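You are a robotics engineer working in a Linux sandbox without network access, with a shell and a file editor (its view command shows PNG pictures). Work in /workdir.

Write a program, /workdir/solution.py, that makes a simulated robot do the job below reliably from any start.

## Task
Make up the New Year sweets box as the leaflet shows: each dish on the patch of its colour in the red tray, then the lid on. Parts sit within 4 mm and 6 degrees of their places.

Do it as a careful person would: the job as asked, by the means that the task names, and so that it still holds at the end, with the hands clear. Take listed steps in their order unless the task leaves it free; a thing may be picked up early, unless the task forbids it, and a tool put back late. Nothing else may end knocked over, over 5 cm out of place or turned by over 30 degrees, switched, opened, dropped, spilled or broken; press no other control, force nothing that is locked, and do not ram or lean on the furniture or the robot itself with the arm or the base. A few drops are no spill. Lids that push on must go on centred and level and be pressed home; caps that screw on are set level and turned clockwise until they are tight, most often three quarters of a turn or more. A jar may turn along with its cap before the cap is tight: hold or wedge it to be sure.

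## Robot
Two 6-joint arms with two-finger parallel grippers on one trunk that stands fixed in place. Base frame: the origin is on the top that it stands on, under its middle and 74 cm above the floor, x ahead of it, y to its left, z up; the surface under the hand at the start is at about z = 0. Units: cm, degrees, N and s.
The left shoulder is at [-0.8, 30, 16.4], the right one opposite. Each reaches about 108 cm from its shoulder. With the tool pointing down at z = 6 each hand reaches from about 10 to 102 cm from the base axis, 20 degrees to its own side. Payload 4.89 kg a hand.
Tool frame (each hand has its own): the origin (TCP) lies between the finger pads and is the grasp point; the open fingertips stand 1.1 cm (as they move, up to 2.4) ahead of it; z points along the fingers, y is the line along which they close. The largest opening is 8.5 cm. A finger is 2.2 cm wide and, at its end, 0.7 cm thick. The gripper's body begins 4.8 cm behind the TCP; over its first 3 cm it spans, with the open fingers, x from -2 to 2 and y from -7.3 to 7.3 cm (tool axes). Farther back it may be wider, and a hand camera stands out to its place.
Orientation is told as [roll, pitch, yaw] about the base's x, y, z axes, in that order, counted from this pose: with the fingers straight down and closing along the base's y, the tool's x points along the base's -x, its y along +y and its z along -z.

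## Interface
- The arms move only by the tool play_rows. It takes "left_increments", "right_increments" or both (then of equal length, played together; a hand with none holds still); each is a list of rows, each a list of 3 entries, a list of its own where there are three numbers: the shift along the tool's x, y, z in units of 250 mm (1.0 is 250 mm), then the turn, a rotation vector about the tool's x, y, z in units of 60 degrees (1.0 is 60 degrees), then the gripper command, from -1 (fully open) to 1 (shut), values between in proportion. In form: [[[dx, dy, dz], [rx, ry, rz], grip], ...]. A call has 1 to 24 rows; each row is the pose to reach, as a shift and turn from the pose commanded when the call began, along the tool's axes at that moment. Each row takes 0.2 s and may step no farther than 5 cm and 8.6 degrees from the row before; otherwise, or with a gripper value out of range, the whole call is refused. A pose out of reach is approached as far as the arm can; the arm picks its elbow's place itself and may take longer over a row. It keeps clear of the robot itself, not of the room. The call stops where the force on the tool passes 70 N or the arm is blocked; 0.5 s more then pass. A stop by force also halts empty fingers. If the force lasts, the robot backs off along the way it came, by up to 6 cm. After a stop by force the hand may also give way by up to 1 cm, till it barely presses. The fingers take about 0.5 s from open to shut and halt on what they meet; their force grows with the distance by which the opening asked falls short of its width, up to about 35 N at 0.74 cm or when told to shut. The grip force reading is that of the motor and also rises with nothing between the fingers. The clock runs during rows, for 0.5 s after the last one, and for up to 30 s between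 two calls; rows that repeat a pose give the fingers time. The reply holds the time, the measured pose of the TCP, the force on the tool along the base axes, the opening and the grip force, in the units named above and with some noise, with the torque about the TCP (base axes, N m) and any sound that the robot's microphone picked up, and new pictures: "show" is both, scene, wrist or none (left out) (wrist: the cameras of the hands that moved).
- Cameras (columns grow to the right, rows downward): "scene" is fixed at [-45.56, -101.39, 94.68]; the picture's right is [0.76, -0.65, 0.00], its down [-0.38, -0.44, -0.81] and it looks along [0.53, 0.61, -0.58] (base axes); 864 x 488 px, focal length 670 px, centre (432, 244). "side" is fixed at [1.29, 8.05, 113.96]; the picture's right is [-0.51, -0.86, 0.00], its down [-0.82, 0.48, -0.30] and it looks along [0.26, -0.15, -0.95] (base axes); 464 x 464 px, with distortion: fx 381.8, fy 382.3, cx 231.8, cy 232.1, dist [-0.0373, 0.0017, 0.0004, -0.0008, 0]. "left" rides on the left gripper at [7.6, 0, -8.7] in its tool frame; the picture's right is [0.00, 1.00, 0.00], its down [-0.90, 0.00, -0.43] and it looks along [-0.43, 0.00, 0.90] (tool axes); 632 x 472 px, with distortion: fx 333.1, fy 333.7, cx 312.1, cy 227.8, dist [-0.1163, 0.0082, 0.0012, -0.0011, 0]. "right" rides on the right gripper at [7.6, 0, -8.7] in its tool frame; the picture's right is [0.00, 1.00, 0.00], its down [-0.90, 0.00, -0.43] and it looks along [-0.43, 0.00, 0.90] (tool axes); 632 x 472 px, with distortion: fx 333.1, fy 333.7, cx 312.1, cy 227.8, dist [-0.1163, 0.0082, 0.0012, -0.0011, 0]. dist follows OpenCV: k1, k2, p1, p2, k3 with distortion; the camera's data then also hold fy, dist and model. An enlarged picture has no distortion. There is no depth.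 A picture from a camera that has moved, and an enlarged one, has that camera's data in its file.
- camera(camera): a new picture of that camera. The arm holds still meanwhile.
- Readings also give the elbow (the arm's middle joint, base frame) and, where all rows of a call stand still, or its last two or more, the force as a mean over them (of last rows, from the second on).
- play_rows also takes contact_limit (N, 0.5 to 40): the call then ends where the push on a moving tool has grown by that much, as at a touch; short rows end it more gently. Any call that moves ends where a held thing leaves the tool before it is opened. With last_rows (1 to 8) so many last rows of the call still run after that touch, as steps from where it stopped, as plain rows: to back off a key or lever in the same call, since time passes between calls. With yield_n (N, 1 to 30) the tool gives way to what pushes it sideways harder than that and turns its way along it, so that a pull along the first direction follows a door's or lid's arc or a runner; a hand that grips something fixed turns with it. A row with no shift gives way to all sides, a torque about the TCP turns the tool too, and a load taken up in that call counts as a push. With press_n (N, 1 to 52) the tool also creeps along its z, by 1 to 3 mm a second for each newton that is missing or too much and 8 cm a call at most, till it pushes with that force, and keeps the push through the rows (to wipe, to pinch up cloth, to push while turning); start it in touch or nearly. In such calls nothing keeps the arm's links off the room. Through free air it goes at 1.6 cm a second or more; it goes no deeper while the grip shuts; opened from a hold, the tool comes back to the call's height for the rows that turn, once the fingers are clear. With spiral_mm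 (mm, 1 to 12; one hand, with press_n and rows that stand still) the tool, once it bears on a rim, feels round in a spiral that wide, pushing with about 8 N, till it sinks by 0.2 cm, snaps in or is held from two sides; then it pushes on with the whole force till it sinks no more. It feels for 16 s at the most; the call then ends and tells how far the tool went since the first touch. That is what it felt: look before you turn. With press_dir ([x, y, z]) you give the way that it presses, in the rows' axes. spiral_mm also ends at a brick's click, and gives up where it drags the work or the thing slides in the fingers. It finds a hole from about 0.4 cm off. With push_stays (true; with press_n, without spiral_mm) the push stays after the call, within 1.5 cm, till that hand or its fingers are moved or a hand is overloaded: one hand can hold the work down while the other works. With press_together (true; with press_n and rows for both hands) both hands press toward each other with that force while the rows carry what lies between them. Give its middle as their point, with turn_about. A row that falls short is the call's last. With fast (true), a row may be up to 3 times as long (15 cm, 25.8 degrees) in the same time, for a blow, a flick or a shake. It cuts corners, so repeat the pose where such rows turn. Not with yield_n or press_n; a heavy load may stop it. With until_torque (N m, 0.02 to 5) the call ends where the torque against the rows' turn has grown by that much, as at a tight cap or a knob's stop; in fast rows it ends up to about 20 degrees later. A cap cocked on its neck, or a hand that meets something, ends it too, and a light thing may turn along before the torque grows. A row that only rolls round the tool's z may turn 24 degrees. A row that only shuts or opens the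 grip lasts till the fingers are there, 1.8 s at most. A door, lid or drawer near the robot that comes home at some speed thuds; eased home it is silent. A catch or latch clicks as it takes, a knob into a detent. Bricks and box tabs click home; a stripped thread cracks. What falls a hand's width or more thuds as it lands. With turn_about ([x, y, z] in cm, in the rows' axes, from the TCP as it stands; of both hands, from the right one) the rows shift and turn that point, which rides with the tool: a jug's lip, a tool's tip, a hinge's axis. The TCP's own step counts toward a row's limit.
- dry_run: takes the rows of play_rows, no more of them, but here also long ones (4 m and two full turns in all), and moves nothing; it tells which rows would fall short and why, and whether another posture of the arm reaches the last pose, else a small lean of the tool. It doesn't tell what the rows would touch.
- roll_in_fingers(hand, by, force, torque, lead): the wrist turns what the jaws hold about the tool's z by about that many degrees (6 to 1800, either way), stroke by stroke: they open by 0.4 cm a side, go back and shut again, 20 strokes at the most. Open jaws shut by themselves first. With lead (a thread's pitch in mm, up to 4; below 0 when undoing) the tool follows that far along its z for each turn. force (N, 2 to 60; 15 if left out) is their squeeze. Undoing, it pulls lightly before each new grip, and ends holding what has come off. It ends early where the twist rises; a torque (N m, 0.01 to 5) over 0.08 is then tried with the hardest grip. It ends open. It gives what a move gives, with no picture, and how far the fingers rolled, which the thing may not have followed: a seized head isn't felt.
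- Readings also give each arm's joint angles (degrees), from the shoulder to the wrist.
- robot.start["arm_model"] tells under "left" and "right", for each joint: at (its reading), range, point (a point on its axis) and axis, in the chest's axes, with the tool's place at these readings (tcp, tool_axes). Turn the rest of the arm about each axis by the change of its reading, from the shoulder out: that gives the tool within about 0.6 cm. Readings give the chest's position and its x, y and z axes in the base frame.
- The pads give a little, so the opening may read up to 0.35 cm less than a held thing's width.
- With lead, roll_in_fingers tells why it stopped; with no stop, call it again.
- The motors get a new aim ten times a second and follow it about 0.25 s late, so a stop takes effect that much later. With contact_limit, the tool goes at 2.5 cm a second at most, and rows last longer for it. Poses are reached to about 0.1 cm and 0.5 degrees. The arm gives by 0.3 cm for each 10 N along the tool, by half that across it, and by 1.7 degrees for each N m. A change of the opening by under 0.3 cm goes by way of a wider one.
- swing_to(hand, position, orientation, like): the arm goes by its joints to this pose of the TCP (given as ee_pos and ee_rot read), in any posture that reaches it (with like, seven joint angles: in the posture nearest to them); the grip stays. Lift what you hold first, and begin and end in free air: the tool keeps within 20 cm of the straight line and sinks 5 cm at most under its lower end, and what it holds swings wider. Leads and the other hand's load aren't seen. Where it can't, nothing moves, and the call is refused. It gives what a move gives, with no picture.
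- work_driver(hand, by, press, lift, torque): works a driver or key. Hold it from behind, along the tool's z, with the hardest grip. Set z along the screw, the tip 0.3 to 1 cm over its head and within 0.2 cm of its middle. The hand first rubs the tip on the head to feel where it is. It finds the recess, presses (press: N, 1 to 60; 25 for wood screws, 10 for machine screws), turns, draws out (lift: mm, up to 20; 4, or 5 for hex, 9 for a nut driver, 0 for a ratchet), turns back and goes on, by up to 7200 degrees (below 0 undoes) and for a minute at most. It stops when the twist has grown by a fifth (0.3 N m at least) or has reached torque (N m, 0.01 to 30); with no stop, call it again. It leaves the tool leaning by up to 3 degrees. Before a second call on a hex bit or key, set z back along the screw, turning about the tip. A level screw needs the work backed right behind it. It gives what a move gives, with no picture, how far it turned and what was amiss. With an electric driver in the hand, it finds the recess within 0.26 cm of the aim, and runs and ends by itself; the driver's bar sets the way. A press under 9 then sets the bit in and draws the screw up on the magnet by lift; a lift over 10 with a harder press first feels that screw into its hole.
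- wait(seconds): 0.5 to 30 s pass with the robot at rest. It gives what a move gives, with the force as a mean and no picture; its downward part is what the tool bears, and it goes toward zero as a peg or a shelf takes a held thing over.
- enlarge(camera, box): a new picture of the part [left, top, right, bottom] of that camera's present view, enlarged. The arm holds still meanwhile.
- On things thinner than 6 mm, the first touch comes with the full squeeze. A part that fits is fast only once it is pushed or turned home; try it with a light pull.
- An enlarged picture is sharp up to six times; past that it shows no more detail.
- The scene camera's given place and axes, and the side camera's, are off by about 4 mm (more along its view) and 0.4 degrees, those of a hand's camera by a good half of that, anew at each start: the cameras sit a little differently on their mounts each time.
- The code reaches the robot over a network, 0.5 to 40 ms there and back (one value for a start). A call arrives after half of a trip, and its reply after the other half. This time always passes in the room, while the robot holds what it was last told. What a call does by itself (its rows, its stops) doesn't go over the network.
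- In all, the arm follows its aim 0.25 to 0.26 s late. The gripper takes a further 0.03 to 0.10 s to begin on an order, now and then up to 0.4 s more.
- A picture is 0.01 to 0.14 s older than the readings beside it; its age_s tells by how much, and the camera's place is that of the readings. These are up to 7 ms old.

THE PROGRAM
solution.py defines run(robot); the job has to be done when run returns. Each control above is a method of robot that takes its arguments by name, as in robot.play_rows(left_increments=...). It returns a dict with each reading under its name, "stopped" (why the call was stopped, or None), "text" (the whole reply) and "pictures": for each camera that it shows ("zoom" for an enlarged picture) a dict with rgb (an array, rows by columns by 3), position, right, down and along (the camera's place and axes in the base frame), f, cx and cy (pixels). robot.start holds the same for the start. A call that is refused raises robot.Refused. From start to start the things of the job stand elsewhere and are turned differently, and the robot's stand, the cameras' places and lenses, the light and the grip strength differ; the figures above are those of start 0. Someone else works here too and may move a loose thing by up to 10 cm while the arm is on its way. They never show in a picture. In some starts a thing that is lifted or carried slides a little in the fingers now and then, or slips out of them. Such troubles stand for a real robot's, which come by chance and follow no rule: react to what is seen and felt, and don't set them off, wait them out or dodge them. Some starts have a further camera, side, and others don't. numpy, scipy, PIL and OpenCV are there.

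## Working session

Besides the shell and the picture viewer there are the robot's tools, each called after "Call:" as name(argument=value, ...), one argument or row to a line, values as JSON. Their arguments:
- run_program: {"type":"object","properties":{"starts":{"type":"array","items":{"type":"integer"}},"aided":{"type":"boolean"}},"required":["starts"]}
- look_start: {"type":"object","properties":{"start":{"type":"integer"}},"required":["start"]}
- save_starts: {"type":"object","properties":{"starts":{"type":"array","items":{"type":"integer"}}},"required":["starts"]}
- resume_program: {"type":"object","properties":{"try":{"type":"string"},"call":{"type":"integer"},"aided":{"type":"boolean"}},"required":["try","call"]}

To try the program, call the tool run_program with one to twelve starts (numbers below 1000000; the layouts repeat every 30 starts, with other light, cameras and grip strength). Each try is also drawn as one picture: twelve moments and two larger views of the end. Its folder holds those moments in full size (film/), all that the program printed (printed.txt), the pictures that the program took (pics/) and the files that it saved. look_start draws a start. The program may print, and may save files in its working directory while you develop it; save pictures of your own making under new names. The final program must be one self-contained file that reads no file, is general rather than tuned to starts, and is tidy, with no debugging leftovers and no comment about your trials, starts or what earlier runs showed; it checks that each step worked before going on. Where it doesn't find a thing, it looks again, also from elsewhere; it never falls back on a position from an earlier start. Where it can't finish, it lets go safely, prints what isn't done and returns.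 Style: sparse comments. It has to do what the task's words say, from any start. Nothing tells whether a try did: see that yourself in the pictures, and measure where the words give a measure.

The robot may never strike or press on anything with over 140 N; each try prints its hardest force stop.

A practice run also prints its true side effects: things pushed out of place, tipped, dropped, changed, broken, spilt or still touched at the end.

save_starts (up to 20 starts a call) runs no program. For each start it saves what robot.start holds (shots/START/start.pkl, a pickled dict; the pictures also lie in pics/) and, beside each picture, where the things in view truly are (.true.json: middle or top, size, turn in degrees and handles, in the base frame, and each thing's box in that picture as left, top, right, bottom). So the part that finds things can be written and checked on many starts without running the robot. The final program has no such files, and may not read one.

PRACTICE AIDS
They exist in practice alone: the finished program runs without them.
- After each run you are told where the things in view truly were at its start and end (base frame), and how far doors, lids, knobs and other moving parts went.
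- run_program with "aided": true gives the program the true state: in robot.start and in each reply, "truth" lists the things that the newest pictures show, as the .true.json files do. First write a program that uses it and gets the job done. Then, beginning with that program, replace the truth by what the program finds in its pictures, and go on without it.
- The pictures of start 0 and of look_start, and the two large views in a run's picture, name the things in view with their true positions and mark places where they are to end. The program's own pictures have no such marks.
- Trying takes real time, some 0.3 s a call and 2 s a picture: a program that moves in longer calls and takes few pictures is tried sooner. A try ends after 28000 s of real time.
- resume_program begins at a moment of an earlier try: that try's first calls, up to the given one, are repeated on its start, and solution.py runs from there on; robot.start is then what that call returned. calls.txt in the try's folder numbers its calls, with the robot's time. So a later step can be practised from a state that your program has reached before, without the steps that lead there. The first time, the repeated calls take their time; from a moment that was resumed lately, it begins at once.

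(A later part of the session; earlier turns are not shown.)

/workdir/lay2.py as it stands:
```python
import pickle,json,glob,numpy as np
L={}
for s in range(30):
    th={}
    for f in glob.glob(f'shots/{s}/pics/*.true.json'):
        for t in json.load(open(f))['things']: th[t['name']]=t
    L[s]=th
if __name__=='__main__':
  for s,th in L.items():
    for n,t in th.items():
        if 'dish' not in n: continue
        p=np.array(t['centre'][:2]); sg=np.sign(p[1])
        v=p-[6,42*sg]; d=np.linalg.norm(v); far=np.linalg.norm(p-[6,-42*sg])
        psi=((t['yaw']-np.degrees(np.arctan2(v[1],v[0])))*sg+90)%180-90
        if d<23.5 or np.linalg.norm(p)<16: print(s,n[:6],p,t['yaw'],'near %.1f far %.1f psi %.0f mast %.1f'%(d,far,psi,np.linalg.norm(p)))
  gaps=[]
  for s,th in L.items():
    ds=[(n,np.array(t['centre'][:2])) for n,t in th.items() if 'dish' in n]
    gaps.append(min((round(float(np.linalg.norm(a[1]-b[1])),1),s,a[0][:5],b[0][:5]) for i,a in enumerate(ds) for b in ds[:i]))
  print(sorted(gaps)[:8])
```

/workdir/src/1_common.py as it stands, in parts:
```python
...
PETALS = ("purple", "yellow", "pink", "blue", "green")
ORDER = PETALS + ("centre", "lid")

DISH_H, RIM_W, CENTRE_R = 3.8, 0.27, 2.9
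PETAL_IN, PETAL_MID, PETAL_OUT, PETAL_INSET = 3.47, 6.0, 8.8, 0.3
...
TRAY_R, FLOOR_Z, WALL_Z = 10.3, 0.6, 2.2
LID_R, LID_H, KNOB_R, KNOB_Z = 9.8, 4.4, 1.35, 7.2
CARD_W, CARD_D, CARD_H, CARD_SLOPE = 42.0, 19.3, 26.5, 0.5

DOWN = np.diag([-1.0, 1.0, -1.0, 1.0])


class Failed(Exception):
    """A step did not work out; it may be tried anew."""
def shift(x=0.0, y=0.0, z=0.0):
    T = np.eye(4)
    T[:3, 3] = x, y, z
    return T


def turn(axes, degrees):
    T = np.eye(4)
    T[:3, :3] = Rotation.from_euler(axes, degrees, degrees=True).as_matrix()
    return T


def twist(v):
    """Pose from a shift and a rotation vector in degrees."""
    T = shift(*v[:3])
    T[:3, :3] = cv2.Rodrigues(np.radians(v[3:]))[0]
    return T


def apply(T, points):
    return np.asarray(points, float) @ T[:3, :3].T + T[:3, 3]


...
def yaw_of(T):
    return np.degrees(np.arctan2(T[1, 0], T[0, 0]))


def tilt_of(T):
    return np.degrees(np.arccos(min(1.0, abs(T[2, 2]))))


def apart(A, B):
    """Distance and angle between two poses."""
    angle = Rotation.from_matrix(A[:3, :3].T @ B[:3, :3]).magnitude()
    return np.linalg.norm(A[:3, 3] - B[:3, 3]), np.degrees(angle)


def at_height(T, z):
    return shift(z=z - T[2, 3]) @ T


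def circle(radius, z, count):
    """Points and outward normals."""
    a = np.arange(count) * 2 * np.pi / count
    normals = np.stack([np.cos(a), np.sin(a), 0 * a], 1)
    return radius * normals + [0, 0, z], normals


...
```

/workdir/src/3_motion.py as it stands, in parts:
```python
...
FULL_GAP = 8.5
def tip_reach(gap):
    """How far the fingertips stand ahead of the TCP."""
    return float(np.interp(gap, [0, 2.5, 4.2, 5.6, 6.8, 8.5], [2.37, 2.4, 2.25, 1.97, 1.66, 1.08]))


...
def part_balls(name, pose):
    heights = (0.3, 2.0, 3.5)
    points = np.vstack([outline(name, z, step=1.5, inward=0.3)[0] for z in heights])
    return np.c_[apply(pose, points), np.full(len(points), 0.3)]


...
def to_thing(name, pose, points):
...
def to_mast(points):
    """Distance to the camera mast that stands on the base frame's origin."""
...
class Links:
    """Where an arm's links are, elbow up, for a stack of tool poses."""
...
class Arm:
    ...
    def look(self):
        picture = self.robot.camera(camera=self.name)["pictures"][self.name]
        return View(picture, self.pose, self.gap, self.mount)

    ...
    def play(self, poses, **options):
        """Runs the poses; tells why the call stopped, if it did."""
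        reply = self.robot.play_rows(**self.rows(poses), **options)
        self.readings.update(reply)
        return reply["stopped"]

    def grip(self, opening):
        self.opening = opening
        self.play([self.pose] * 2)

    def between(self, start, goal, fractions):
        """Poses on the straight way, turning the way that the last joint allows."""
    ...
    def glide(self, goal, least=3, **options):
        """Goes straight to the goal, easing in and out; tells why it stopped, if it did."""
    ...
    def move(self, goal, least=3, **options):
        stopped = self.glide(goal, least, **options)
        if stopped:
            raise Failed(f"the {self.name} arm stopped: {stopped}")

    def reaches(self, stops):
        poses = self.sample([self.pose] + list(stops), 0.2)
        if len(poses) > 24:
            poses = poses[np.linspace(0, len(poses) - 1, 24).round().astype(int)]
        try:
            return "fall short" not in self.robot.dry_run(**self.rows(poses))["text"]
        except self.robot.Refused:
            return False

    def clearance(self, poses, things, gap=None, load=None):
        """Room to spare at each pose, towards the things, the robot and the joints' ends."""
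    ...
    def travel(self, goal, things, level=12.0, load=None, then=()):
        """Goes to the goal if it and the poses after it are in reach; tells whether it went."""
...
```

```bash
cd /workdir && cat > src/4_job.py <<'EOF'


# ---------------------------------------------------------------- the job

HOVER = 7.5
ROOM = 0.35


def width_of(name):
    return 5.6 if name in PETALS else 2 * (CENTRE_R if name == "centre" else KNOB_R)


def approach_gap(name):
    return width_of(name) + (2.4 if name == "lid" else 1.6)


def grips_of(name):
    """Tool poses, in a part's frame, that take hold of it."""
    if name in PETALS:
        return [shift(0.05, 0, 3.87) @ turn("z", yaw) @ DOWN for yaw in (90, -90)]
    height = 4.7 if name == "centre" else 7.6
    return [shift(z=height) @ turn("z", yaw) @ DOWN for yaw in range(0, 360, 15)]


def attitudes(leans):
    """Tool orientations and how far each is from the plain upright one."""
    poses, costs = [], []
    for lean in leans:
        for towards in np.radians(range(0, 360, 30) if lean else [0]):
            tipped = twist([0, 0, 0, -lean * np.sin(towards), lean * np.cos(towards), 0])
            for yaw in range(-150, 180, 30):
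                poses.append(tipped @ turn("z", yaw) @ DOWN)
                costs.append(lean + abs(yaw) / 5)
    return np.array(poses), np.array(costs)


def lowest_tip(attitude):
    """The point of the shut fingers that touches down first, in the tool frame."""
    corners = np.array([(x, y, tip_reach(0)) for x in (-1.0, 1.0) for y in (-0.6, 0.6)])
    heights = apply(attitude, corners)[:, 2]
    return corners[heights < heights.min() + 0.1].mean(0)


class Job:
    def __init__(self, robot):
        readings = dict(robot.start)
        self.arms = [Arm(robot, readings, name) for name in ("left", "right")]
        self.arms[0].other, self.arms[1].other = self.arms[1], self.arms[0]
        self.things = {}
        self.done = []

    def without(self, name):
        return {key: pose for key, pose in self.things.items() if key != name}

    def seat(self, name, like):
        """Where a part belongs; a round one keeps the turn that it has."""
        tray = self.things["tray"] @ shift(z=FLOOR_Z)
        if name in PETALS:
            return tray @ turn("z", CELLS[name]) @ shift(PETAL_MID)
        return shift(*tray[:3, 3]) @ turn("z", yaw_of(like))

    def seated(self, name):
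        pose = self.things[name]
        seat = self.seat(name, pose)
        aside, above = np.linalg.norm(pose[:2, 3] - seat[:2, 3]), abs(pose[2, 3] - seat[2, 3])
        return aside < 0.3 and above < 0.25 and apart(pose, seat)[1] < 4.0

    # ------------------------------------------------------------ getting about

    def park_pose(self, arm):
        return shift(38, 33 * arm.side, 34) @ DOWN

    def go(self, arm, goal, level=12.0, then=()):
        """Takes the hand and its load to the goal, if there is a way."""
        load = part_balls(arm.holds, arm.held_at) if arm.holds else None
        return arm.travel(goal, self.without(arm.holds), level, load, then)

    def park(self, arm):
        goal = self.park_pose(arm)
        if apart(arm.pose, goal)[0] > 2 and not self.go(arm, goal, level=24.0):
            raise Failed(f"the {arm.name} arm finds no way back")

    # ------------------------------------------------------------ looking

    def note(self, arm, names=ORDER):
        """Takes a picture and brings the things that it shows up to date; returns their names."""
        view = arm.look()
        seen = []
        for name in names:
            pose = find(name, view, self.things)
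            if pose is not None:
                self.things[name] = pose
                seen.append(name)
        return seen

    def survey(self, wanted):
        """Looks over the table until the wanted things have been seen."""
        rounds = ([(38, 33, 34, 0, 0), (34, 12, 34, 0, 0), (26, 12, 32, 30, 0), (36, 38, 32, 35, 0)],
                  [(44, 40, 34, 0, 20), (50, 26, 36, 0, 0), (20, 12, 32, 30, 40), (32, 24, 32, 30, -40)])
        missing = set(wanted)
        for stations in rounds:
            for arm in self.arms:
                self.park(arm.other)
                for x, y, z, pitch, yaw in stations:
                    goal = shift(x, y * arm.side, z) @ turn("yz", (pitch, yaw * arm.side)) @ DOWN
                    if missing and self.go(arm, goal, level=32.0):
                        missing -= set(self.note(arm, ("leaflet", "tray") + ORDER))
        if missing:
            raise Failed("could not find: " + ", ".join(sorted(missing)))

    def viewpoints(self, arm, name, distance, leans=(0, 15, 30, 45)):
        """Tool poses with a clear sight of the thing, the plainest first."""
        poses, costs = attitudes(leans)
        ray = CAMERA_AT + np.outer(np.linspace(0.2, 1, 9) * distance, CAMERA_RAY)
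        target = self.things[name][:3, 3] + [0, 0, 2.0]
        poses = shift(*target) @ poses @ shift(*-ray[-1])
        sight = np.c_[ray, np.linspace(1, 4.5, 9)][:-2]
        room = arm.clearance(poses, self.without(name), load=sight)
        return [poses[i] for i in np.argsort(costs) if room[i] > 0.8]

    def nearer_first(self, name):
        return self.arms if self.things[name][1, 3] > 0 else self.arms[::-1]

    def inspect(self, name):
        """Has a close look at a thing; searches the table if it has gone."""
        for searched in (False, True):
            if searched or name not in self.things:
                self.things.pop(name, None)
                self.survey([name])
            arm = self.nearer_first(name)[0]
            self.park(arm.other)
            for distance in (24, 34):
                if any(self.go(arm, goal) for goal in self.viewpoints(arm, name, distance)[:6]):
                    if name in self.note(arm):
                        return
        raise Failed(f"no good view of the {name} part")

    def calibrate(self, arm):
        """Finds how the hand's camera sits, and where the tray is, from several sides."""
        self.park(arm.other)
        views = []
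        for distance, yaw in ((36, 0), (22, -70), (22, 0), (22, 70)):
            aim = CAMERA_AT + distance * CAMERA_RAY
            goal = shift(*self.things["tray"][:3, 3]) @ turn("z", yaw * arm.side) @ DOWN @ shift(*-aim)
            if self.go(arm, goal):
                views.append(arm.look())
        arm.mount, self.things["tray"] = fit_mount(views, self.things["tray"])
        arm.calibrated = True

    # ------------------------------------------------------------ planning

    def grip_room(self, arm, name, pose):
        """For each grip on a part lying so: the room where it is taken and where it is set down."""
        grips, others = np.array(grips_of(name)), self.without(name)
        taken, seat = pose @ grips, self.seat(name, pose) @ grips
        room = [arm.clearance(shift(z=z) @ taken, others, approach_gap(name)) for z in (0, 3, HOVER)]
        loose = {key: at for key, at in others.items() if key not in self.done and key != "tray"}
        room += [arm.clearance(shift(z=z) @ seat, loose, width_of(name) + 0.8) for z in (0, HOVER)]
        return np.min(room, axis=0)

    def grip_plans(self, name):
        plans = []
        pose = self.things[name]
        for rank, arm in enumerate(self.nearer_first(name)):
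            if rank and abs(pose[1, 3]) > 18:
                break
            for grip, room in zip(grips_of(name), self.grip_room(arm, name, pose)):
                turned = sum(abs(yaw_of(T @ grip @ DOWN)) for T in (pose, self.seat(name, pose)))
                if room > ROOM:
                    plans.append((turned / 180 + rank - min(room, 2.0), arm, grip))
        return [plan[1:] for plan in sorted(plans, key=lambda plan: plan[0])]

    def slide_goals(self, arm, name):
        """Shifts over the free table after which the part can be gripped, the best first."""
        pose, others = self.things[name], self.without(name)
        edge = part_balls(name, pose)[:, :3]

        def free(step):
            points = edge + step
            room = [to_thing(key, at, points) for key, at in others.items()] + [to_mast(points)]
            room += [np.linalg.norm((points - a.shoulder)[:, :2], axis=1) - 7.8 for a in self.arms]
            return np.min(room) - 0.3

        goals, need = [], min(1.0, free(0) - 0.1)
        for heading in np.radians(range(0, 360, 15)):
            direction = np.array([np.cos(heading), np.sin(heading), 0])
            for length in range(2, 26, 2):
                x, y, _ = pose[:3, 3] + length * direction
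                room = free(length * direction)
                if room < need or x < min(8, pose[0, 3]) or x > 56 or abs(y) > max(46, abs(pose[1, 3])):
                    break
                room = min(room, self.grip_room(arm, name, shift(*length * direction) @ pose).max())
                if room > ROOM + 0.5:
                    goals.append((length / 4 - min(room, 2.5), length * direction))
                    if room > 2.5:
                        break
        return [step for _, step in sorted(goals, key=lambda goal: goal[0])]

    def slide_plans(self, name):
        """Ways to draw a dish along by its top: the hand, its pose at the touch, the shift."""
        others = self.without(name)
        top = self.things[name] @ shift(0.3 * (name in PETALS), 0, DISH_H)
        poses, costs = attitudes((0, 15, 25, 35, 45, 55))
        poses = np.array([shift(*top[:3, 3]) @ T @ shift(*-lowest_tip(T)) for T in poses])
        for arm in self.nearer_first(name):
            ends = [arm.clearance(T, others, 0.0) for T in (poses, poses @ shift(z=-HOVER))]
            for step in self.slide_goals(arm, name)[:8]:
                along = [arm.clearance(shift(*step * t) @ poses, others, 0.0) for t in (0.3, 0.6, 1)]
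                room = np.min(ends + along, axis=0)
                for i in np.argsort(costs / 20 - np.minimum(room, 1.5) * 2)[:2]:
                    if room[i] > 0:
                        yield arm, poses[i], step

    # ------------------------------------------------------------ handling

    def confirm(self, arm, name, within):
        """Looks again; returns the part's pose if it is still about where it was."""
        before = self.things[name]
        if name not in self.note(arm):
            self.inspect(name)
            raise Failed(f"the {name} part was not where it had been seen")
        if name not in PETALS:
            self.things[name] = turned_like(self.things[name], before)
        distance, angle = apart(before, self.things[name])
        if distance > within or angle > 8 * within:
            raise Failed(f"the {name} part has moved")
        return self.things[name]

    def slide(self, name):
        """Draws a dish that cannot be gripped to where it can."""
        for arm, touch, step in itertools.islice(self.slide_plans(name), 12):
            self.park(arm.other)
            arm.grip(0.0)
            if self.go(arm, touch @ shift(z=-HOVER), then=[touch, shift(*step) @ touch]):
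                break
        else:
            raise Failed(f"no way to get at the {name} part")
        before = self.things[name][:3, 3]
        touch = shift(*(self.confirm(arm, name, 1.2)[:3, 3] - before)) @ touch
        arm.move(shift(z=1.0) @ touch)
        try:
            if not arm.feel(shift(z=-0.7) @ touch, 2.5) or abs(arm.pose[2, 3] - touch[2, 3]) > 0.6:
                raise Failed(f"the top of the {name} part was not felt")
            arm.press(4.0, step)
            self.things[name] = shift(*step) @ self.things[name]
        finally:
            arm.glide(shift(z=1.0) @ arm.pose)
            arm.glide(arm.pose @ shift(z=-HOVER))
        if name not in self.note(arm):
            self.inspect(name)

    def pick(self, name):
        """Lifts the part; returns the arm that holds it, or None if no grip is to be had."""
        for arm, grip in self.grip_plans(name)[:6]:
            self.park(arm.other)
            if not arm.calibrated:
                self.calibrate(arm)
            arm.grip(approach_gap(name))
            taken = self.things[name] @ grip
            if self.go(arm, shift(z=HOVER) @ taken, then=[taken]):
                break
        else:
            return None
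        taken = self.confirm(arm, name, 1.5) @ grip
        above = (KNOB_Z if name == "lid" else DISH_H) + 0.6 + tip_reach(arm.gap) - grip[2, 3]
        arm.move(taken @ shift(z=-above))
        try:
            taken = self.confirm(arm, name, 0.6) @ grip
            if arm.clearance([taken], self.without(name))[0] < 0:
                raise Failed(f"no room for the fingers at the {name} part")
            arm.settle(taken @ shift(z=-above), 0.15)
            if arm.feel(taken, 3.0) or apart(arm.pose, taken)[0] > 0.4:
                raise Failed(f"the fingers did not get round the {name} part")
            arm.grip(0.0)
            if abs(arm.gap - width_of(name)) > 0.45:
                raise Failed(f"the fingers did not close on the {name} part")
        except Failed:
            self.let_go(arm, name)
            raise
        arm.holds, arm.held_at = name, np.linalg.inv(grip)
        arm.move(shift(z=1.2) @ arm.pose)
        self.feel_and_see(arm)
        return arm

    def feel_and_see(self, arm):
        """Checks that the part is still held, and measures how."""
        name = arm.holds
        if abs(arm.gap - width_of(name)) > 0.6:
            raise Failed(f"the {name} part has slipped from the fingers")
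        pose = fit_held(name, arm.look(), arm.pose @ arm.held_at)
        if pose is None:
            raise Failed(f"the {name} part is not seen in the fingers")
        arm.held_at = np.linalg.inv(arm.pose) @ pose

    def let_go(self, arm, name):
        arm.grip(min(FULL_GAP, max(arm.gap, width_of(name)) + 0.8))
        arm.holds = None
        arm.glide(arm.pose @ shift(z=-HOVER))

    def place(self, arm, name):
        seat = self.seat(name, arm.pose @ arm.held_at)

        def tool_at(height):
            return shift(z=height) @ seat @ np.linalg.inv(arm.held_at)

        if not self.go(arm, tool_at(DISH_H + 1.0), level=0.0, then=[tool_at(0)]):
            raise Failed(f"no way to the tray with the {name} part")
        self.feel_and_see(arm)
        arm.settle(tool_at(DISH_H + 0.6), 0.1)
        lowest = DISH_H + tip_reach(arm.gap) + FLOOR_Z + 0.08 - tool_at(0)[2, 3] if name == "centre" else -0.4
        for attempt in range(3):
            if not arm.feel(tool_at(WALL_Z - FLOOR_Z + 0.4), 3.0):
                self.feel_and_see(arm)
                arm.settle(tool_at(WALL_Z - FLOOR_Z + 0.4), 0.06)
                arm.feel(tool_at(lowest), 3.0)
            if arm.pose[2, 3] - tool_at(max(lowest, 0))[2, 3] < 0.25:
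                break
            arm.move(shift(z=1.0) @ arm.pose)
            self.feel_and_see(arm)
            arm.settle(tool_at(arm.pose[2, 3] - tool_at(0)[2, 3]), 0.06)
        else:
            raise Failed(f"the {name} part does not go down into its place")
        if name == "lid":
            arm.press(10.0)
        self.things[name] = seat
        self.let_go(arm, name)
        if name not in self.note(arm):
            self.inspect(name)

    def put_down(self, arm):
        """Sets down what the hand still holds, on the nearest free spot of the table."""
        name = arm.holds
        if arm.gap > 1.0:
            pose = arm.pose @ arm.held_at
            level = shift(*pose[:2, 3]) @ turn("z", yaw_of(pose))
            steps = sorted(itertools.product(range(-24, 25, 3), repeat=2), key=np.linalg.norm)
            spots = [shift(*step) @ level for step in steps]
            spots = [T @ np.linalg.inv(arm.held_at) for T in spots if 16 < T[0, 3] < 50 and abs(T[1, 3]) < 40]
            room = arm.clearance(spots, self.without(name), load=part_balls(name, arm.held_at))
            free = [spot for spot, space in zip(spots, room) if space > 1.0]
            any(self.go(arm, shift(z=1.0) @ spot, level=0.0) for spot in free[:6])
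            arm.feel(shift(z=-0.5 - (arm.pose @ arm.held_at)[2, 3]) @ arm.pose, 3.0)
        self.things[name] = at_height(arm.pose @ arm.held_at, 0)
        self.let_go(arm, name)
        self.inspect(name)

    def fit_part(self, name):
        for attempt in range(12):
            try:
                if name not in self.things:
                    self.inspect(name)
                if self.seated(name):
                    return True
                arm = self.pick(name)
                if arm:
                    self.place(arm, name)
                else:
                    self.slide(name)
            except Failed as trouble:
                print(trouble)
                for arm in self.arms:
                    if arm.holds:
                        self.put_down(arm)
        return False

    def work(self):
        for arm in self.arms:
            arm.move(at_height(arm.pose, max(35.0, arm.pose[2, 3])))
        self.survey(("leaflet", "tray") + ORDER)
        for name in ORDER:
            if not self.fit_part(name):
                return
            self.done.append(name)


def run(robot):
    job = Job(robot)
    try:
        job.work()
        for arm in job.arms:
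            job.park(arm)
    except (Failed, robot.Refused) as trouble:
        print(trouble)
    left = [name for name in ORDER if name not in job.done]
    print("Not done: " + ", ".join(left) if left else "The sweets box is made up.")
EOF
python3 - <<'EOF'
import re
p='/workdir/src/3_motion.py'
s=open(p).read()
s=s.replace('''    def reaches(self, stops):''','''    def settle(self, goal, within):
        """Goes to the goal and corrects what is left over."""
        self.move(goal)
        for _ in range(2):
            if apart(self.pose, goal)[0] > within:
                self.move(shift(*(goal - self.pose)[:3, 3]) @ self.pose)

    def feel(self, goal, limit):
        """Goes slowly to the goal; tells whether something was touched on the way."""
        start = self.pose
        count = int(np.clip(apart(start, goal)[0] / 0.3, 3, 24))
        return bool(self.play(self.between(start, goal, np.linspace(0, 1, count + 1)[1:]), contact_limit=limit))

    def press(self, force, step=(0, 0, 0)):
        """Presses downward and, if a step is given, slides on by it."""
        start = self.pose
        t = np.r_[0, 0, 0, np.linspace(0, 1, int(np.clip(np.linalg.norm(step) * 2, 2, 20))), 1]
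        poses = [shift(*np.multiply(step, k * k * (3 - 2 * k))) @ start for k in t]
        self.play(poses, press_n=force, press_dir=(-start[2, :3]).tolist())

    def reaches(self, stops):''')
s=s.replace('''        self.opening = opening
        self.play([self.pose] * 2)''','''        if abs(opening - self.opening) > 0.01:
            self.opening = opening
            self.play([self.pose] * 2)''')
open(p,'w').write(s)
p='/workdir/src/1_common.py'
s=open(p).read()
s=s.replace('''ORDER = PETALS + ("centre", "lid")
''','''ORDER = PETALS + ("centre", "lid")
CELLS = {"pink": 0, "yellow": 72, "green": 144, "blue": -144, "purple": -72}
''')
s=s.replace('''DOWN = np.diag([-1.0, 1.0, -1.0, 1.0])
''','''DOWN = np.diag([-1.0, 1.0, -1.0, 1.0])
CAMERA_AT, CAMERA_RAY = np.array([7.6, 0, -8.7]), np.array([-0.2, 0, 0.98])
''')
s=s.replace('''def circle(radius''','''def turned_like(T, other):
    """The same pose of a round thing, turned about its own axis to match the other."""
    return T @ turn("z", yaw_of(np.linalg.inv(T) @ other))


def circle(radius''')
open(p,'w').write(s)
EOF
cat > src/stub_vision.py <<'EOF'

TRUE_NAME={'purple':'purple petal dish','yellow':'yellow petal dish','pink':'pink petal dish','blue':'blue petal dish','green':'green petal dish','centre':'round centre dish','lid':'gift tray lid','tray':'round gift tray','leaflet':'leaflet'}
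def true_pose(name,truth):
    t=[t for t in truth if t['name']==TRUE_NAME[name]]
    if not t: return None,None
    t=t[0]; x,y,z=t['centre']
    if name in PETALS: return shift(x,y,z-1.9)@turn('z',t['yaw'])@shift(0.12),t
    if name=='leaflet': return shift(x,y,0)@turn('z',t['yaw']+90)@shift(-CARD_D/2),t
    if name=='tray': return shift(x,y,0)@turn('z',t['yaw']+90),t
    return shift(x,y,z-t['size'][2]/2),t
class View:
    def __init__(s,picture,pose,gap,mount): s.truth=None
def find(name,view,things):
    T,t=true_pose(name,view.truth)
    if T is None or 'box' not in t: return None
    b=t['box']
    if name!='leaflet' and not (0<(b[0]+b[2])/2<632 and 0<(b[1]+b[3])/2<330): return None
    return T
def fit_held(name,view,guess):
    T,t=true_pose(name,view.truth)
    print('   held',name,np.round((T-guess)[:3,3],2),t['tilt'])
    if name not in PETALS: T=turned_like(T,guess)
    return T if apart(T,guess)[0]<2.5 else None
def fit_mount(views,tray): return np.zeros(6),tray
EOF
cat > src/dev.py <<'EOF'

import pickle as _pk, time as _tm, traceback as _tb
_LOG=[]; _TAG=['']
def _look(self):
    r=self.robot.camera(camera=self.name); p=r['pictures'][self.name]
    v=View(p,self.pose,self.gap,self.mount); v.truth=r.get('truth')
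    st=[f.name for f in _tb.extract_stack()[:-1]]
    q={k:x for k,x in p.items() if k!='rgb'}
    _LOG.append(dict(pic=q,png=cv2.imencode('.png',p['rgb'][:,:,::-1])[1],arm=self.name,pose=self.pose,gap=self.gap,mount=self.mount.copy(),truth=v.truth,stack=st[-4:],holds=self.holds,held_at=self.held_at,part=_TAG[0],things=dict(_JOB[0].things),done=list(_JOB[0].done),t=self.readings['time_s']))
    print(f'  [{len(_LOG)-1}] t={self.readings["time_s"]:.0f} look',self.name,'/'.join(st[-3:]),np.round(self.pose[:3,3],1),'gap',self.gap)
    return v
Arm.look=_look
_play=Arm.play
def _p(self,poses,**o):
    s=_play(self,poses,**o)
    e=apart(self.pose,poses[-1])
    snd=[l for l in self.readings['text'].split('\n') if 'sound' in l.lower() or 'heard' in l.lower()]
    if s or e[0]>0.4 or snd or 'press_n' in o: print('    play',self.name,'to',np.round(poses[-1][:3,3],2),'at',np.round(self.pose[:3,3],2),list(o),'F',self.readings[self.name+'_contact_force'],'gap',self.gap,(s or '')[:110],snd)
    return s
Arm.play=_p
_reach=Arm.reaches
def _r(self,stops):
    ok=_reach(self,stops)
    if not ok: print('    dry_run no',self.name,[np.round(s[:3,3],1).tolist() for s in stops])
    return ok
Arm.reaches=_r
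_JOB=[None]
def _wrap(n):
    f=getattr(Job,n)
    def g(self,*a,**k):
        _JOB[0]=self
        if n=='fit_part': _TAG[0]=a[0]
        print(n,[getattr(x,'name',x) for x in a],'t=%.0f'%self.arms[0].readings['time_s'])
        return f(self,*a,**k)
    setattr(Job,n,g)
for _n in ('survey','inspect','calibrate','slide','pick','place','put_down','fit_part'): _wrap(_n)
_run=run
def run(robot):
    t0=_tm.time()
    try: _run(robot)
    finally:
        _pk.dump(_LOG,open('log.pkl','wb')); print('real %.0f s cpu %.0f s looks %d'%(_tm.time()-t0,_tm.process_time(),len(_LOG)))
EOF
cat > offline.py <<'EOF'
import sys,pickle,time,json,glob
src=''.join(open('src/'+f).read() for f in ('1_common.py','stub_vision.py','3_motion.py','4_job.py'))
exec(src)
from lay2 import L
class R:
    class Refused(Exception): pass
for s in (map(int,sys.argv[1:]) if sys.argv[1:] else range(30)):
    r=R(); r.start=pickle.load(open(f'shots/{s}/start.pkl','rb'))
    j=Job(r); rd=j.arms[0].readings
    for a in j.arms: rd[a.name+'_ee_pos']=j.park_pose(a)[:3,3]; rd[a.name+'_ee_rot']=[0,0,0]
    for n in TRUE_NAME:
        T,_=true_pose(n,list(L[s].values()))
        j.things[n]=T if T is not None else shift(32,2 if s!=20 else -3) if s!=17 else shift(32,12)
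    out=[]
    for n in ORDER:
        t0=time.time(); pl=j.grip_plans(n)
        if pl: out.append(f'{n[:3]}:{pl[0][0].name[0]}{j.grip_room(pl[0][0],n,j.things[n]).max():.1f}')
        else:
            p=next(j.slide_plans(n),None)
            out.append(f'{n[:3]}:'+(f'SLIDE({p[0].name[0]} lean{tilt_of(p[1]):.0f} {np.round(p[2][:2],0)} {time.time()-t0:.1f}s)' if p else 'NONE!!!'))
        j.things[n]=j.seat(n,j.things[n]); j.done.append(n)
    print(s,' '.join(out))
EOF
python3 offline.py
```

```text
0 pur:l0.7 yel:SLIDE(l lean15 [ 3. -5.] 3.2s) pin:r1.1 blu:SLIDE(r lean25 [ 3. 10.] 1.9s) gre:l7.2 cen:l10.6 lid:r6.2
1 pur:l2.4 yel:SLIDE(l lean25 [ -0. -14.] 2.6s) pin:r1.7 blu:SLIDE(r lean15 [10.  0.] 2.4s) gre:l4.3 cen:l8.1 lid:r11.5
2 pur:l3.3 yel:SLIDE(l lean35 [  7. -12.] 3.1s) pin:r2.8 blu:SLIDE(r lean15 [2. 8.] 2.6s) gre:l5.6 cen:l2.7 lid:r9.0
3 pur:l1.2 yel:SLIDE(l lean15 [10.  0.] 3.7s) pin:r3.0 blu:SLIDE(r lean15 [5. 9.] 3.0s) gre:l7.8 cen:l3.9 lid:r10.9
4 pur:SLIDE(l lean15 [ 4. -7.] 3.1s) yel:l3.0 pin:SLIDE(r lean15 [2. 8.] 2.3s) blu:r3.0 gre:l5.2 cen:l7.0 lid:r11.7
5 pur:l2.6 yel:SLIDE(l lean35 [12. -7.] 3.1s) pin:r1.6 blu:SLIDE(r lean15 [5. 9.] 2.7s) gre:l5.4 cen:l6.1 lid:r10.2
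6 pur:SLIDE(l lean25 [ -4. -15.] 2.5s) yel:SLIDE(l lean15 [12. -3.] 2.0s) pin:SLIDE(l lean25 [3. 3.] 1.8s) blu:SLIDE(r lean0 [3. 3.] 3.2s) gre:l4.9 cen:l7.2 lid:r7.5
7 pur:SLIDE(l lean25 [14.  0.] 1.7s) yel:SLIDE(l lean15 [ 4. -4.] 3.4s) pin:r2.1 blu:SLIDE(r lean15 [10.  0.] 3.4s) gre:l4.3 cen:l4.4 lid:r14.6
8 pur:l4.6 yel:l1.0 pin:SLIDE(r lean15 [ 3. 10.] 2.5s) blu:SLIDE(r lean35 [ 6. 21.] 2.1s) gre:l5.1 cen:l1.9 lid:r9.4
9 pur:l4.1 yel:SLIDE(l lean0 [ 1. -4.] 2.2s) pin:r3.8 blu:SLIDE(r lean25 [12.  3.] 3.1s) gre:l3.5 cen:l7.6 lid:r10.8
10 pur:SLIDE(l lean25 [  4. -14.] 2.8s) yel:l5.7 pin:r2.7 blu:SLIDE(r lean0 [4. 0.] 2.2s) gre:l5.7 cen:l3.9 lid:r9.1
11 pur:SLIDE(l lean25 [  3. -12.] 1.9s) yel:l3.4 pin:r6.7 blu:SLIDE(r lean25 [12.  7.] 3.2s) gre:l3.7 cen:l9.7 lid:r7.5
12 pur:l2.3 yel:l4.8 pin:r6.7 blu:SLIDE(r lean15 [ 3. 10.] 2.9s) gre:l4.0 cen:l1.0 lid:r7.5
13 pur:l1.9 yel:SLIDE(l lean35 [ 10. -10.] 3.4s) pin:r3.3 blu:SLIDE(r lean15 [ 3. 12.] 3.3s) gre:l8.4 cen:l6.5 lid:r10.9
14 pur:SLIDE(l lean15 [ 2. -8.] 2.2s) yel:SLIDE(l lean0 [ 3. -3.] 3.1s) pin:r4.4 blu:SLIDE(r lean15 [5. 9.] 3.2s) gre:l6.2 cen:l7.2 lid:r10.9
15 pur:SLIDE(l lean15 [-0. -4.] 2.2s) yel:SLIDE(l lean15 [4. 0.] 1.7s) pin:SLIDE(r lean15 [-0. -4.] 1.8s) blu:SLIDE(r lean15 [2. 8.] 3.2s) gre:l4.3 cen:l6.3 lid:r7.5
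16 pur:l0.9 yel:SLIDE(l lean15 [ -0. -10.] 2.2s) pin:r0.5 blu:SLIDE(r lean15 [ 0. 12.] 2.5s) gre:l4.0 cen:l7.0 lid:r8.7
17 pur:l4.0 yel:SLIDE(l lean15 [8. 0.] 1.4s) pin:r3.9 blu:SLIDE(r lean15 [3. 5.] 2.7s) gre:l4.3 cen:SLIDE(l lean15 [ 4. -1.] 4.0s) lid:r7.5
18 pur:SLIDE(l lean15 [ 2. -6.] 2.1s) yel:SLIDE(l lean25 [12.  0.] 2.8s) pin:r1.4 blu:SLIDE(r lean15 [3. 5.] 2.5s) gre:l4.4 cen:l6.3 lid:r9.1
19 pur:SLIDE(l lean15 [ 2. -6.] 1.5s) yel:SLIDE(l lean25 [12.  0.] 1.6s) pin:r1.1 blu:SLIDE(r lean15 [3. 5.] 2.1s) gre:l4.7 cen:SLIDE(l lean15 [ 9. -5.] 3.8s) lid:r7.7
20 pur:l1.9 yel:l5.0 pin:r0.5 blu:SLIDE(r lean15 [6. 0.] 1.7s) gre:l8.4 cen:l2.5 lid:r9.1
21 pur:l1.6 yel:SLIDE(l lean25 [12.  0.] 2.2s) pin:r1.3 blu:SLIDE(r lean25 [15. -4.] 2.2s) gre:l6.9 cen:l9.4 lid:r10.9
22 pur:l5.3 yel:SLIDE(l lean15 [8. 0.] 2.3s) pin:SLIDE(r lean15 [6. 2.] 2.6s) blu:SLIDE(r lean25 [10.  0.] 2.2s) gre:l4.5 cen:l8.2 lid:r13.7
23 pur:l2.9 yel:l1.4 pin:r3.2 blu:SLIDE(r lean25 [ 6. 10.] 2.9s) gre:l4.1 cen:l9.0 lid:r10.9
24 pur:l1.3 yel:l0.6 pin:r2.7 blu:SLIDE(r lean25 [ 3. 12.] 2.5s) gre:l5.8 cen:l8.2 lid:r8.5
25 pur:SLIDE(l lean15 [ 6. -6.] 2.5s) yel:SLIDE(l lean15 [12.  0.] 1.9s) pin:r2.6 blu:SLIDE(r lean25 [ 7. 12.] 2.3s) gre:l8.2 cen:l7.5 lid:r9.7
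26 pur:l1.1 yel:SLIDE(l lean25 [ -0. -12.] 2.1s) pin:r4.4 blu:SLIDE(r lean25 [8. 8.] 2.8s) gre:l3.3 cen:l7.8 lid:r7.8
27 pur:SLIDE(l lean15 [ 2. -6.] 2.6s) yel:SLIDE(l lean15 [6. 0.] 1.6s) pin:r4.8 blu:SLIDE(r lean35 [ 4. 15.] 2.3s) gre:l7.7 cen:SLIDE(l lean25 [ 8. -8.] 4.6s) lid:r7.6
28 pur:SLIDE(l lean15 [8. 0.] 3.0s) yel:l1.3 pin:r2.8 blu:SLIDE(r lean15 [7. 7.] 2.9s) gre:l5.1 cen:l3.8 lid:r7.9
29 pur:SLIDE(l lean0 [-0. -4.] 2.5s) yel:SLIDE(l lean25 [ -0. -24.] 2.2s) pin:r1.5 blu:SLIDE(r lean25 [10.  6.] 3.2s) gre:l4.8 cen:l4.1 lid:r10.3
```

```bash
cd /workdir && cat > mkstub.sh <<'EOF'
#!/bin/bash
cd /workdir; cat src/1_common.py src/stub_vision.py src/3_motion.py src/4_job.py src/dev.py > solution.py; python3 -m py_compile solution.py
EOF
chmod +x mkstub.sh; ./mkstub.sh
```

```text
(no output)
```

Call:
run_program(
  starts=[0,8],
  aided=true,
)

```text
start 0: the program ran to its end; ended at 51 s after 58 calls; force stops 0; side effects: none; picture: runs/011_start0/film.png
truly, at the start (base frame, cm): pink petal dish middle [13.9, -16.7, 1.9], turned -17.0 degrees; yellow petal dish middle [22.3, 25.6, 1.9], turned -102.0 degrees; green petal dish middle [36.3, 9.9, 1.9], turned 163.0 degrees; blue petal dish middle [20.6, -30.6, 1.9], turned -98.0 degrees; purple petal dish middle [11.8, 6.2, 1.9], turned -99.0 degrees; round centre dish middle [43.2, 25.6, 1.9], turned 164.0 degrees; gift tray lid middle [37.4, -35.1, 3.6], turned 0.0 degrees; leaflet middle [62.4, -8.0, 13.3], turned -90.0 degrees; round gift tray middle [32.0, -8.0, 1.1], turned -90.0 degrees; matcha biscuit pack middle [45.4, -85.7, 1.1], turned -99.0 degrees
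truly, at the end (base frame, cm): pink petal dish middle [13.9, -16.7, 1.9], turned -17.0 degrees; yellow petal dish middle [22.3, 25.6, 1.9], turned -102.0 degrees; green petal dish middle [36.3, 9.9, 1.9], turned 163.0 degrees; blue petal dish middle [20.6, -30.6, 1.9], turned -98.0 degrees; purple petal dish middle [11.8, 6.2, 1.9], turned -99.0 degrees; round centre dish middle [43.2, 25.6, 1.9], turned 164.0 degrees; gift tray lid middle [37.4, -35.1, 3.6], turned 0.0 degrees; round gift tray middle [32.0, -8.0, 1.1], turned -90.0 degrees; leaflet middle [62.4, -8.0, 13.3], turned -90.0 degrees
survey [('leaflet', 'tray', 'purple', 'yellow', 'pink', 'blue', 'green', 'centre', 'lid')] t=2
  [0] t=8 look left g/survey/note [37.9 33.  33.8] gap 8.51
  [1] t=10 look left g/survey/note [34. 12. 34.] gap 8.51
  [2] t=12 look left g/survey/note [26.1 12.  32. ] gap 8.51
  [3] t=15 look left g/survey/note [36.  38.1 31.9] gap 8.51
  [4] t=18 look right g/survey/note [ 38.1 -33.   33.9] gap 8.51
  [5] t=21 look right g/survey/note [ 34.  -11.9  34.1] gap 8.51
  [6] t=22 look right g/survey/note [ 26. -12.  32.] gap 8.51
  [7] t=25 look right g/survey/note [ 36.  -38.2  32. ] gap 8.51
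  [8] t=29 look left g/survey/note [43.8 39.8 34. ] gap 8.51
  [9] t=31 look left g/survey/note [50.1 26.3 35.9] gap 8.51
  [10] t=34 look left g/survey/note [20. 12. 32.] gap 8.51
  [11] t=38 look left g/survey/note [32.1 24.  31.8] gap 8.51
  [12] t=42 look right g/survey/note [ 44.1 -40.1  34. ] gap 8.51
  [13] t=44 look right g/survey/note [ 50.  -25.9  36. ] gap 8.51
  [14] t=47 look right g/survey/note [ 20.  -12.1  32. ] gap 8.51
  [15] t=51 look right g/survey/note [ 32.  -23.9  31.9] gap 8.51
could not find: blue, centre, green, leaflet, lid, pink, purple, tray, yellow
Not done: purple, yellow, pink, blue, green, centre, lid
real 70 s cpu 3 s looks 16

start 8: the program ran to its end; ended at 30 s after 34 calls; force stops 0; side effects: none; picture: runs/011_start8/film.png
truly, at the start (base frame, cm): pink petal dish middle [12.5, -25.1, 1.9], turned -16.0 degrees; yellow petal dish middle [23.5, 22.1, 1.9], turned 155.0 degrees; green petal dish middle [37.9, 11.5, 1.9], turned -104.0 degrees; blue petal dish middle [19.9, -42.9, 1.9], turned -172.0 degrees; purple petal dish middle [48.5, 22.6, 1.9], turned -44.0 degrees; round centre dish middle [32.7, 36.9, 1.9], turned -136.0 degrees; gift tray lid middle [41.9, -31.7, 3.6], turned -88.0 degrees; leaflet middle [62.4, -8.0, 13.3], turned -90.0 degrees; matcha biscuit pack middle [34.2, -85.9, 1.1], turned -84.0 degrees; round gift tray middle [32.0, -8.0, 1.1], turned -90.0 degrees; matcha biscuit pack middle [45.3, -85.8, 1.1], turned -99.0 degrees; strawberry biscuit pack middle [23.6, -85.6, 1.1], turned -79.0 degrees
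truly, at the end (base frame, cm): pink petal dish middle [12.5, -25.1, 1.9], turned -16.0 degrees; yellow petal dish middle [23.5, 22.1, 1.9], turned 155.0 degrees; green petal dish middle [37.9, 11.5, 1.9], turned -104.0 degrees; blue petal dish middle [19.9, -42.9, 1.9], turned -172.0 degrees; purple petal dish middle [48.5, 22.6, 1.9], turned -44.0 degrees; round centre dish middle [32.7, 36.9, 1.9], turned -136.0 degrees; gift tray lid middle [41.9, -31.7, 3.6], turned -88.0 degrees; round gift tray middle [32.0, -8.0, 1.1], turned -90.0 degrees; leaflet middle [62.4, -8.0, 13.3], turned -90.0 degrees
survey [('leaflet', 'tray', 'purple', 'yellow', 'pink', 'blue', 'green', 'centre', 'lid')] t=3
  [0] t=8 look left g/survey/note [37.9 33.  34. ] gap 8.53
  [1] t=11 look left g/survey/note [34.  11.9 34. ] gap 8.53
  [2] t=13 look left g/survey/note [26. 12. 32.] gap 8.53
  [3] t=15 look left g/survey/note [35.9 38.2 31.9] gap 8.53
  [4] t=19 look right g/survey/note [ 38. -33.  34.] gap 8.53
  [5] t=21 look right g/survey/note [ 34.  -11.9  34. ] gap 8.53
  [6] t=23 look right g/survey/note [ 26. -12.  32.] gap 8.53
  [7] t=26 look right g/survey/note [ 36.1 -38.   32. ] gap 8.53
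    play left to [44. 40. 34.] at [43.7  38.45 34.12] [] F [0.3, 0.4, 0.5] gap 8.53 stopped in row 4 (left hand): the arm was blocked (forearm on something outside); the commanded pose is now th []
the left arm stopped: stopped in row 4 (left hand): the arm was blocked (forearm on something outside); the commanded pose is now the measured one
Not done: purple, yellow, pink, blue, green, centre, lid
real 37 s cpu 2 s looks 8
```

```bash
cd /workdir && cat > dv.py <<'EOF'
import pickle,glob,cv2,numpy as np
def log(d):
    L=pickle.load(open(glob.glob(f'runs/{d}*/log.pkl')[0],'rb'))
    for e in L: e['pic']['rgb']=cv2.imdecode(e['png'],1)[:,:,::-1].copy()
    return L
def mont(ims,nc,f='/tmp/m.png',sc=1):
    ims=[cv2.resize(i,None,fx=sc,fy=sc,interpolation=cv2.INTER_AREA) for i in ims]
    while len(ims)%nc: ims.append(ims[0]*0)
    cv2.imwrite(f,np.vstack([np.hstack(ims[i:i+nc]) for i in range(0,len(ims),nc)]))
def show(L,idx,nc=4,f='/tmp/m.png',sc=0.75):
    mont([cv2.putText(L[i]['pic']['rgb'][:,:,::-1].copy(),str(i),(5,25),0,0.9,(255,255,255),2) for i in idx],nc,f,sc)
EOF
python3 - <<'EOF'
from dv import *
L=log('011_start0'); print(L[0]['truth']); show(L,range(16))
exec(''.join(open('src/'+f).read() for f in ('1_common.py','stub_vision.py','3_motion.py','4_job.py')))
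class R: pass
r=R(); r.start=pickle.load(open('shots/8/start.pkl','rb')); j=Job(r)
for P in (shift(43.7,38.45,34.12)@turn('z',15)@DOWN, shift(36,38.2,32)@turn('y',35)@DOWN, shift(38,33,34)@DOWN):
    k=Links(j.arms[0],P[None]); print(np.round(k.balls[0],1).tolist())
from lay2 import L as LL
for s in range(30):
    r.start=pickle.load(open(f'shots/{s}/start.pkl','rb')); j=Job(r); k=Links(j.arms[0],j.arms[0].pose[None]); t=LL[s].get('round gift tray',{}).get('centre',[0,np.nan])
    print(s,t[1],np.round(k.balls[0,:,1].max()-t[1],1),np.round(k.balls[0,:,0].max(),1),np.round(j.arms[0].pose[:3,3]),r.start['left_joint angles'][0].__round__(),np.round(k.heading))
EOF
ls runs/011_start0/pics | head
```

```text
[{'name': 'pink petal dish', 'centre': [13.9, -16.7, 1.9], 'size': [5.9, 9.9, 3.8], 'yaw': -17.0, 'tilt': 0, 'foot_top_z': [0.0, 3.8]}, {'name': 'yellow petal dish', 'centre': [22.3, 25.6, 1.9], 'size': [5.9, 9.9, 3.8], 'yaw': -102.0, 'tilt': 0, 'foot_top_z': [0.0, 3.8]}, {'name': 'green petal dish', 'centre': [36.3, 9.9, 1.9], 'size': [5.9, 9.9, 3.8], 'yaw': 163.0, 'tilt': 0, 'foot_top_z': [0.0, 3.8]}, {'name': 'blue petal dish', 'centre': [20.6, -30.6, 1.9], 'size': [5.9, 9.9, 3.8], 'yaw': -98.0, 'tilt': 0, 'foot_top_z': [0.0, 3.8]}, {'name': 'purple petal dish', 'centre': [11.8, 6.2, 1.9], 'size': [5.9, 9.9, 3.8], 'yaw': -99.0, 'tilt': 0, 'foot_top_z': [0.0, 3.8]}, {'name': 'round centre dish', 'centre': [43.2, 25.6, 1.9], 'size': [5.8, 5.8, 3.8], 'yaw': 164.0, 'tilt': 0, 'foot_top_z': [0.0, 3.8]}, {'name': 'gift tray lid', 'centre': [37.4, -35.1, 3.6], 'size': [19.6, 19.6, 7.2], 'yaw': 0.0, 'tilt': 0, 'foot_top_z': [0.0, 7.2]}, {'name': 'round gift tray', 'centre': [32.0, -8.0, 1.1], 'size': [20.6, 20.6, 2.2], 'yaw': -90.0, 'tilt': 0, 'foot_top_z': [0.0, 2.2]}, {'name':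 'leaflet', 'centre': [62.4, -8.0, 13.3], 'size': [42.0, 19.3, 26.5], 'yaw': -90.0, 'tilt': 0, 'foot_top_z': [0.0, 26.5]}]
[[43.7, 38.4, 58.3], [34.1, 35.8, 58.3], [32.2, 42.6, 58.3], [30.5, 48.7, 58.3], [21.1, 46.1, 57.9], [-7.3, 38.4, 56.6]]
[[49.9, 38.2, 51.8], [41.8, 36.4, 57.5], [40.3, 43.2, 57.5], [38.9, 49.4, 57.5], [29.3, 47.3, 57.7], [0.6, 40.8, 58.5]]
[[38.0, 33.0, 58.2], [28.1, 31.6, 58.2], [27.1, 38.5, 58.2], [26.2, 44.9, 58.2], [16.6, 43.5, 57.3], [-12.4, 39.4, 54.6]]
0 -8.0 46.9 47.4 [47.  3. 30.] 30 [-30.]
1 nan nan 60.6 [61. 24. 33.] 4 [-4.]
2 -3.0 46.0 55.5 [55. 30. 28.] -2 [2.]
3 2.0 39.8 58.4 [58. 26. 24.] 3 [-3.]
4 7.0 35.3 50.7 [51. 24. 32.] 6 [-6.]
5 2.0 38.9 53.9 [54. 16. 28.] 15 [-15.]
6 12.0 53.9 19.5 [20. 66. 25.] -90 [90.]
7 2.0 49.3 56.6 [57. 41. 33.] -14 [14.]
8 -8.0 48.1 54.6 [55. 13. 25.] 17 [-17.]
9 nan nan 65.0 [65. 24. 29.] 4 [-4.]
10 -8.0 46.7 64.4 [64. 15. 25.] 13 [-13.]
11 12.0 51.5 20.2 [20. 63. 33.] -88 [88.]
12 12.0 41.5 63.6 [64. 43. 33.] -14 [15.]
13 2.0 48.3 62.6 [63. 39. 31.] -11 [11.]
14 7.0 38.6 52.7 [53. 33. 33.] -6 [6.]
15 12.0 35.4 50.4 [50. 36. 31.] -10 [10.]
16 2.0 39.8 52.2 [52. 21. 25.] 10 [-10.]
17 nan nan 62.0 [62. 42. 32.] -14 [14.]
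18 2.0 48.3 65.3 [65. 39. 28.] -10 [10.]
19 7.0 40.6 48.6 [49. 36. 34.] -10 [10.]
20 nan nan 68.8 [69. 39. 27.] -9 [9.]
21 2.0 46.0 68.3 [68. 36. 28.] -7 [7.]
22 2.0 39.8 60.2 [60. 27. 28.] 2 [-2.]
23 2.0 40.2 51.4 [51. 23. 33.] 8 [-7.]
24 2.0 40.0 54.2 [54. 27. 29.] 1 [-1.]
25 2.0 54.5 32.9 [33. 56. 41.] -54 [54.]
26 -3.0 43.0 54.7 [55. 13. 27.] 17 [-17.]
27 2.0 52.6 30.8 [31. 55. 31.] -56 [56.]
28 2.0 41.4 53.0 [53. 30. 26.] -2 [2.]
29 2.0 39.5 52.8 [53. 19. 24.] 11 [-11.]
000_left.json
000_left.png
000_right.json
000_right.png
000_scene.json
000_scene.png
000_side.json
000_side.png
008_left.json
008_left.png
```

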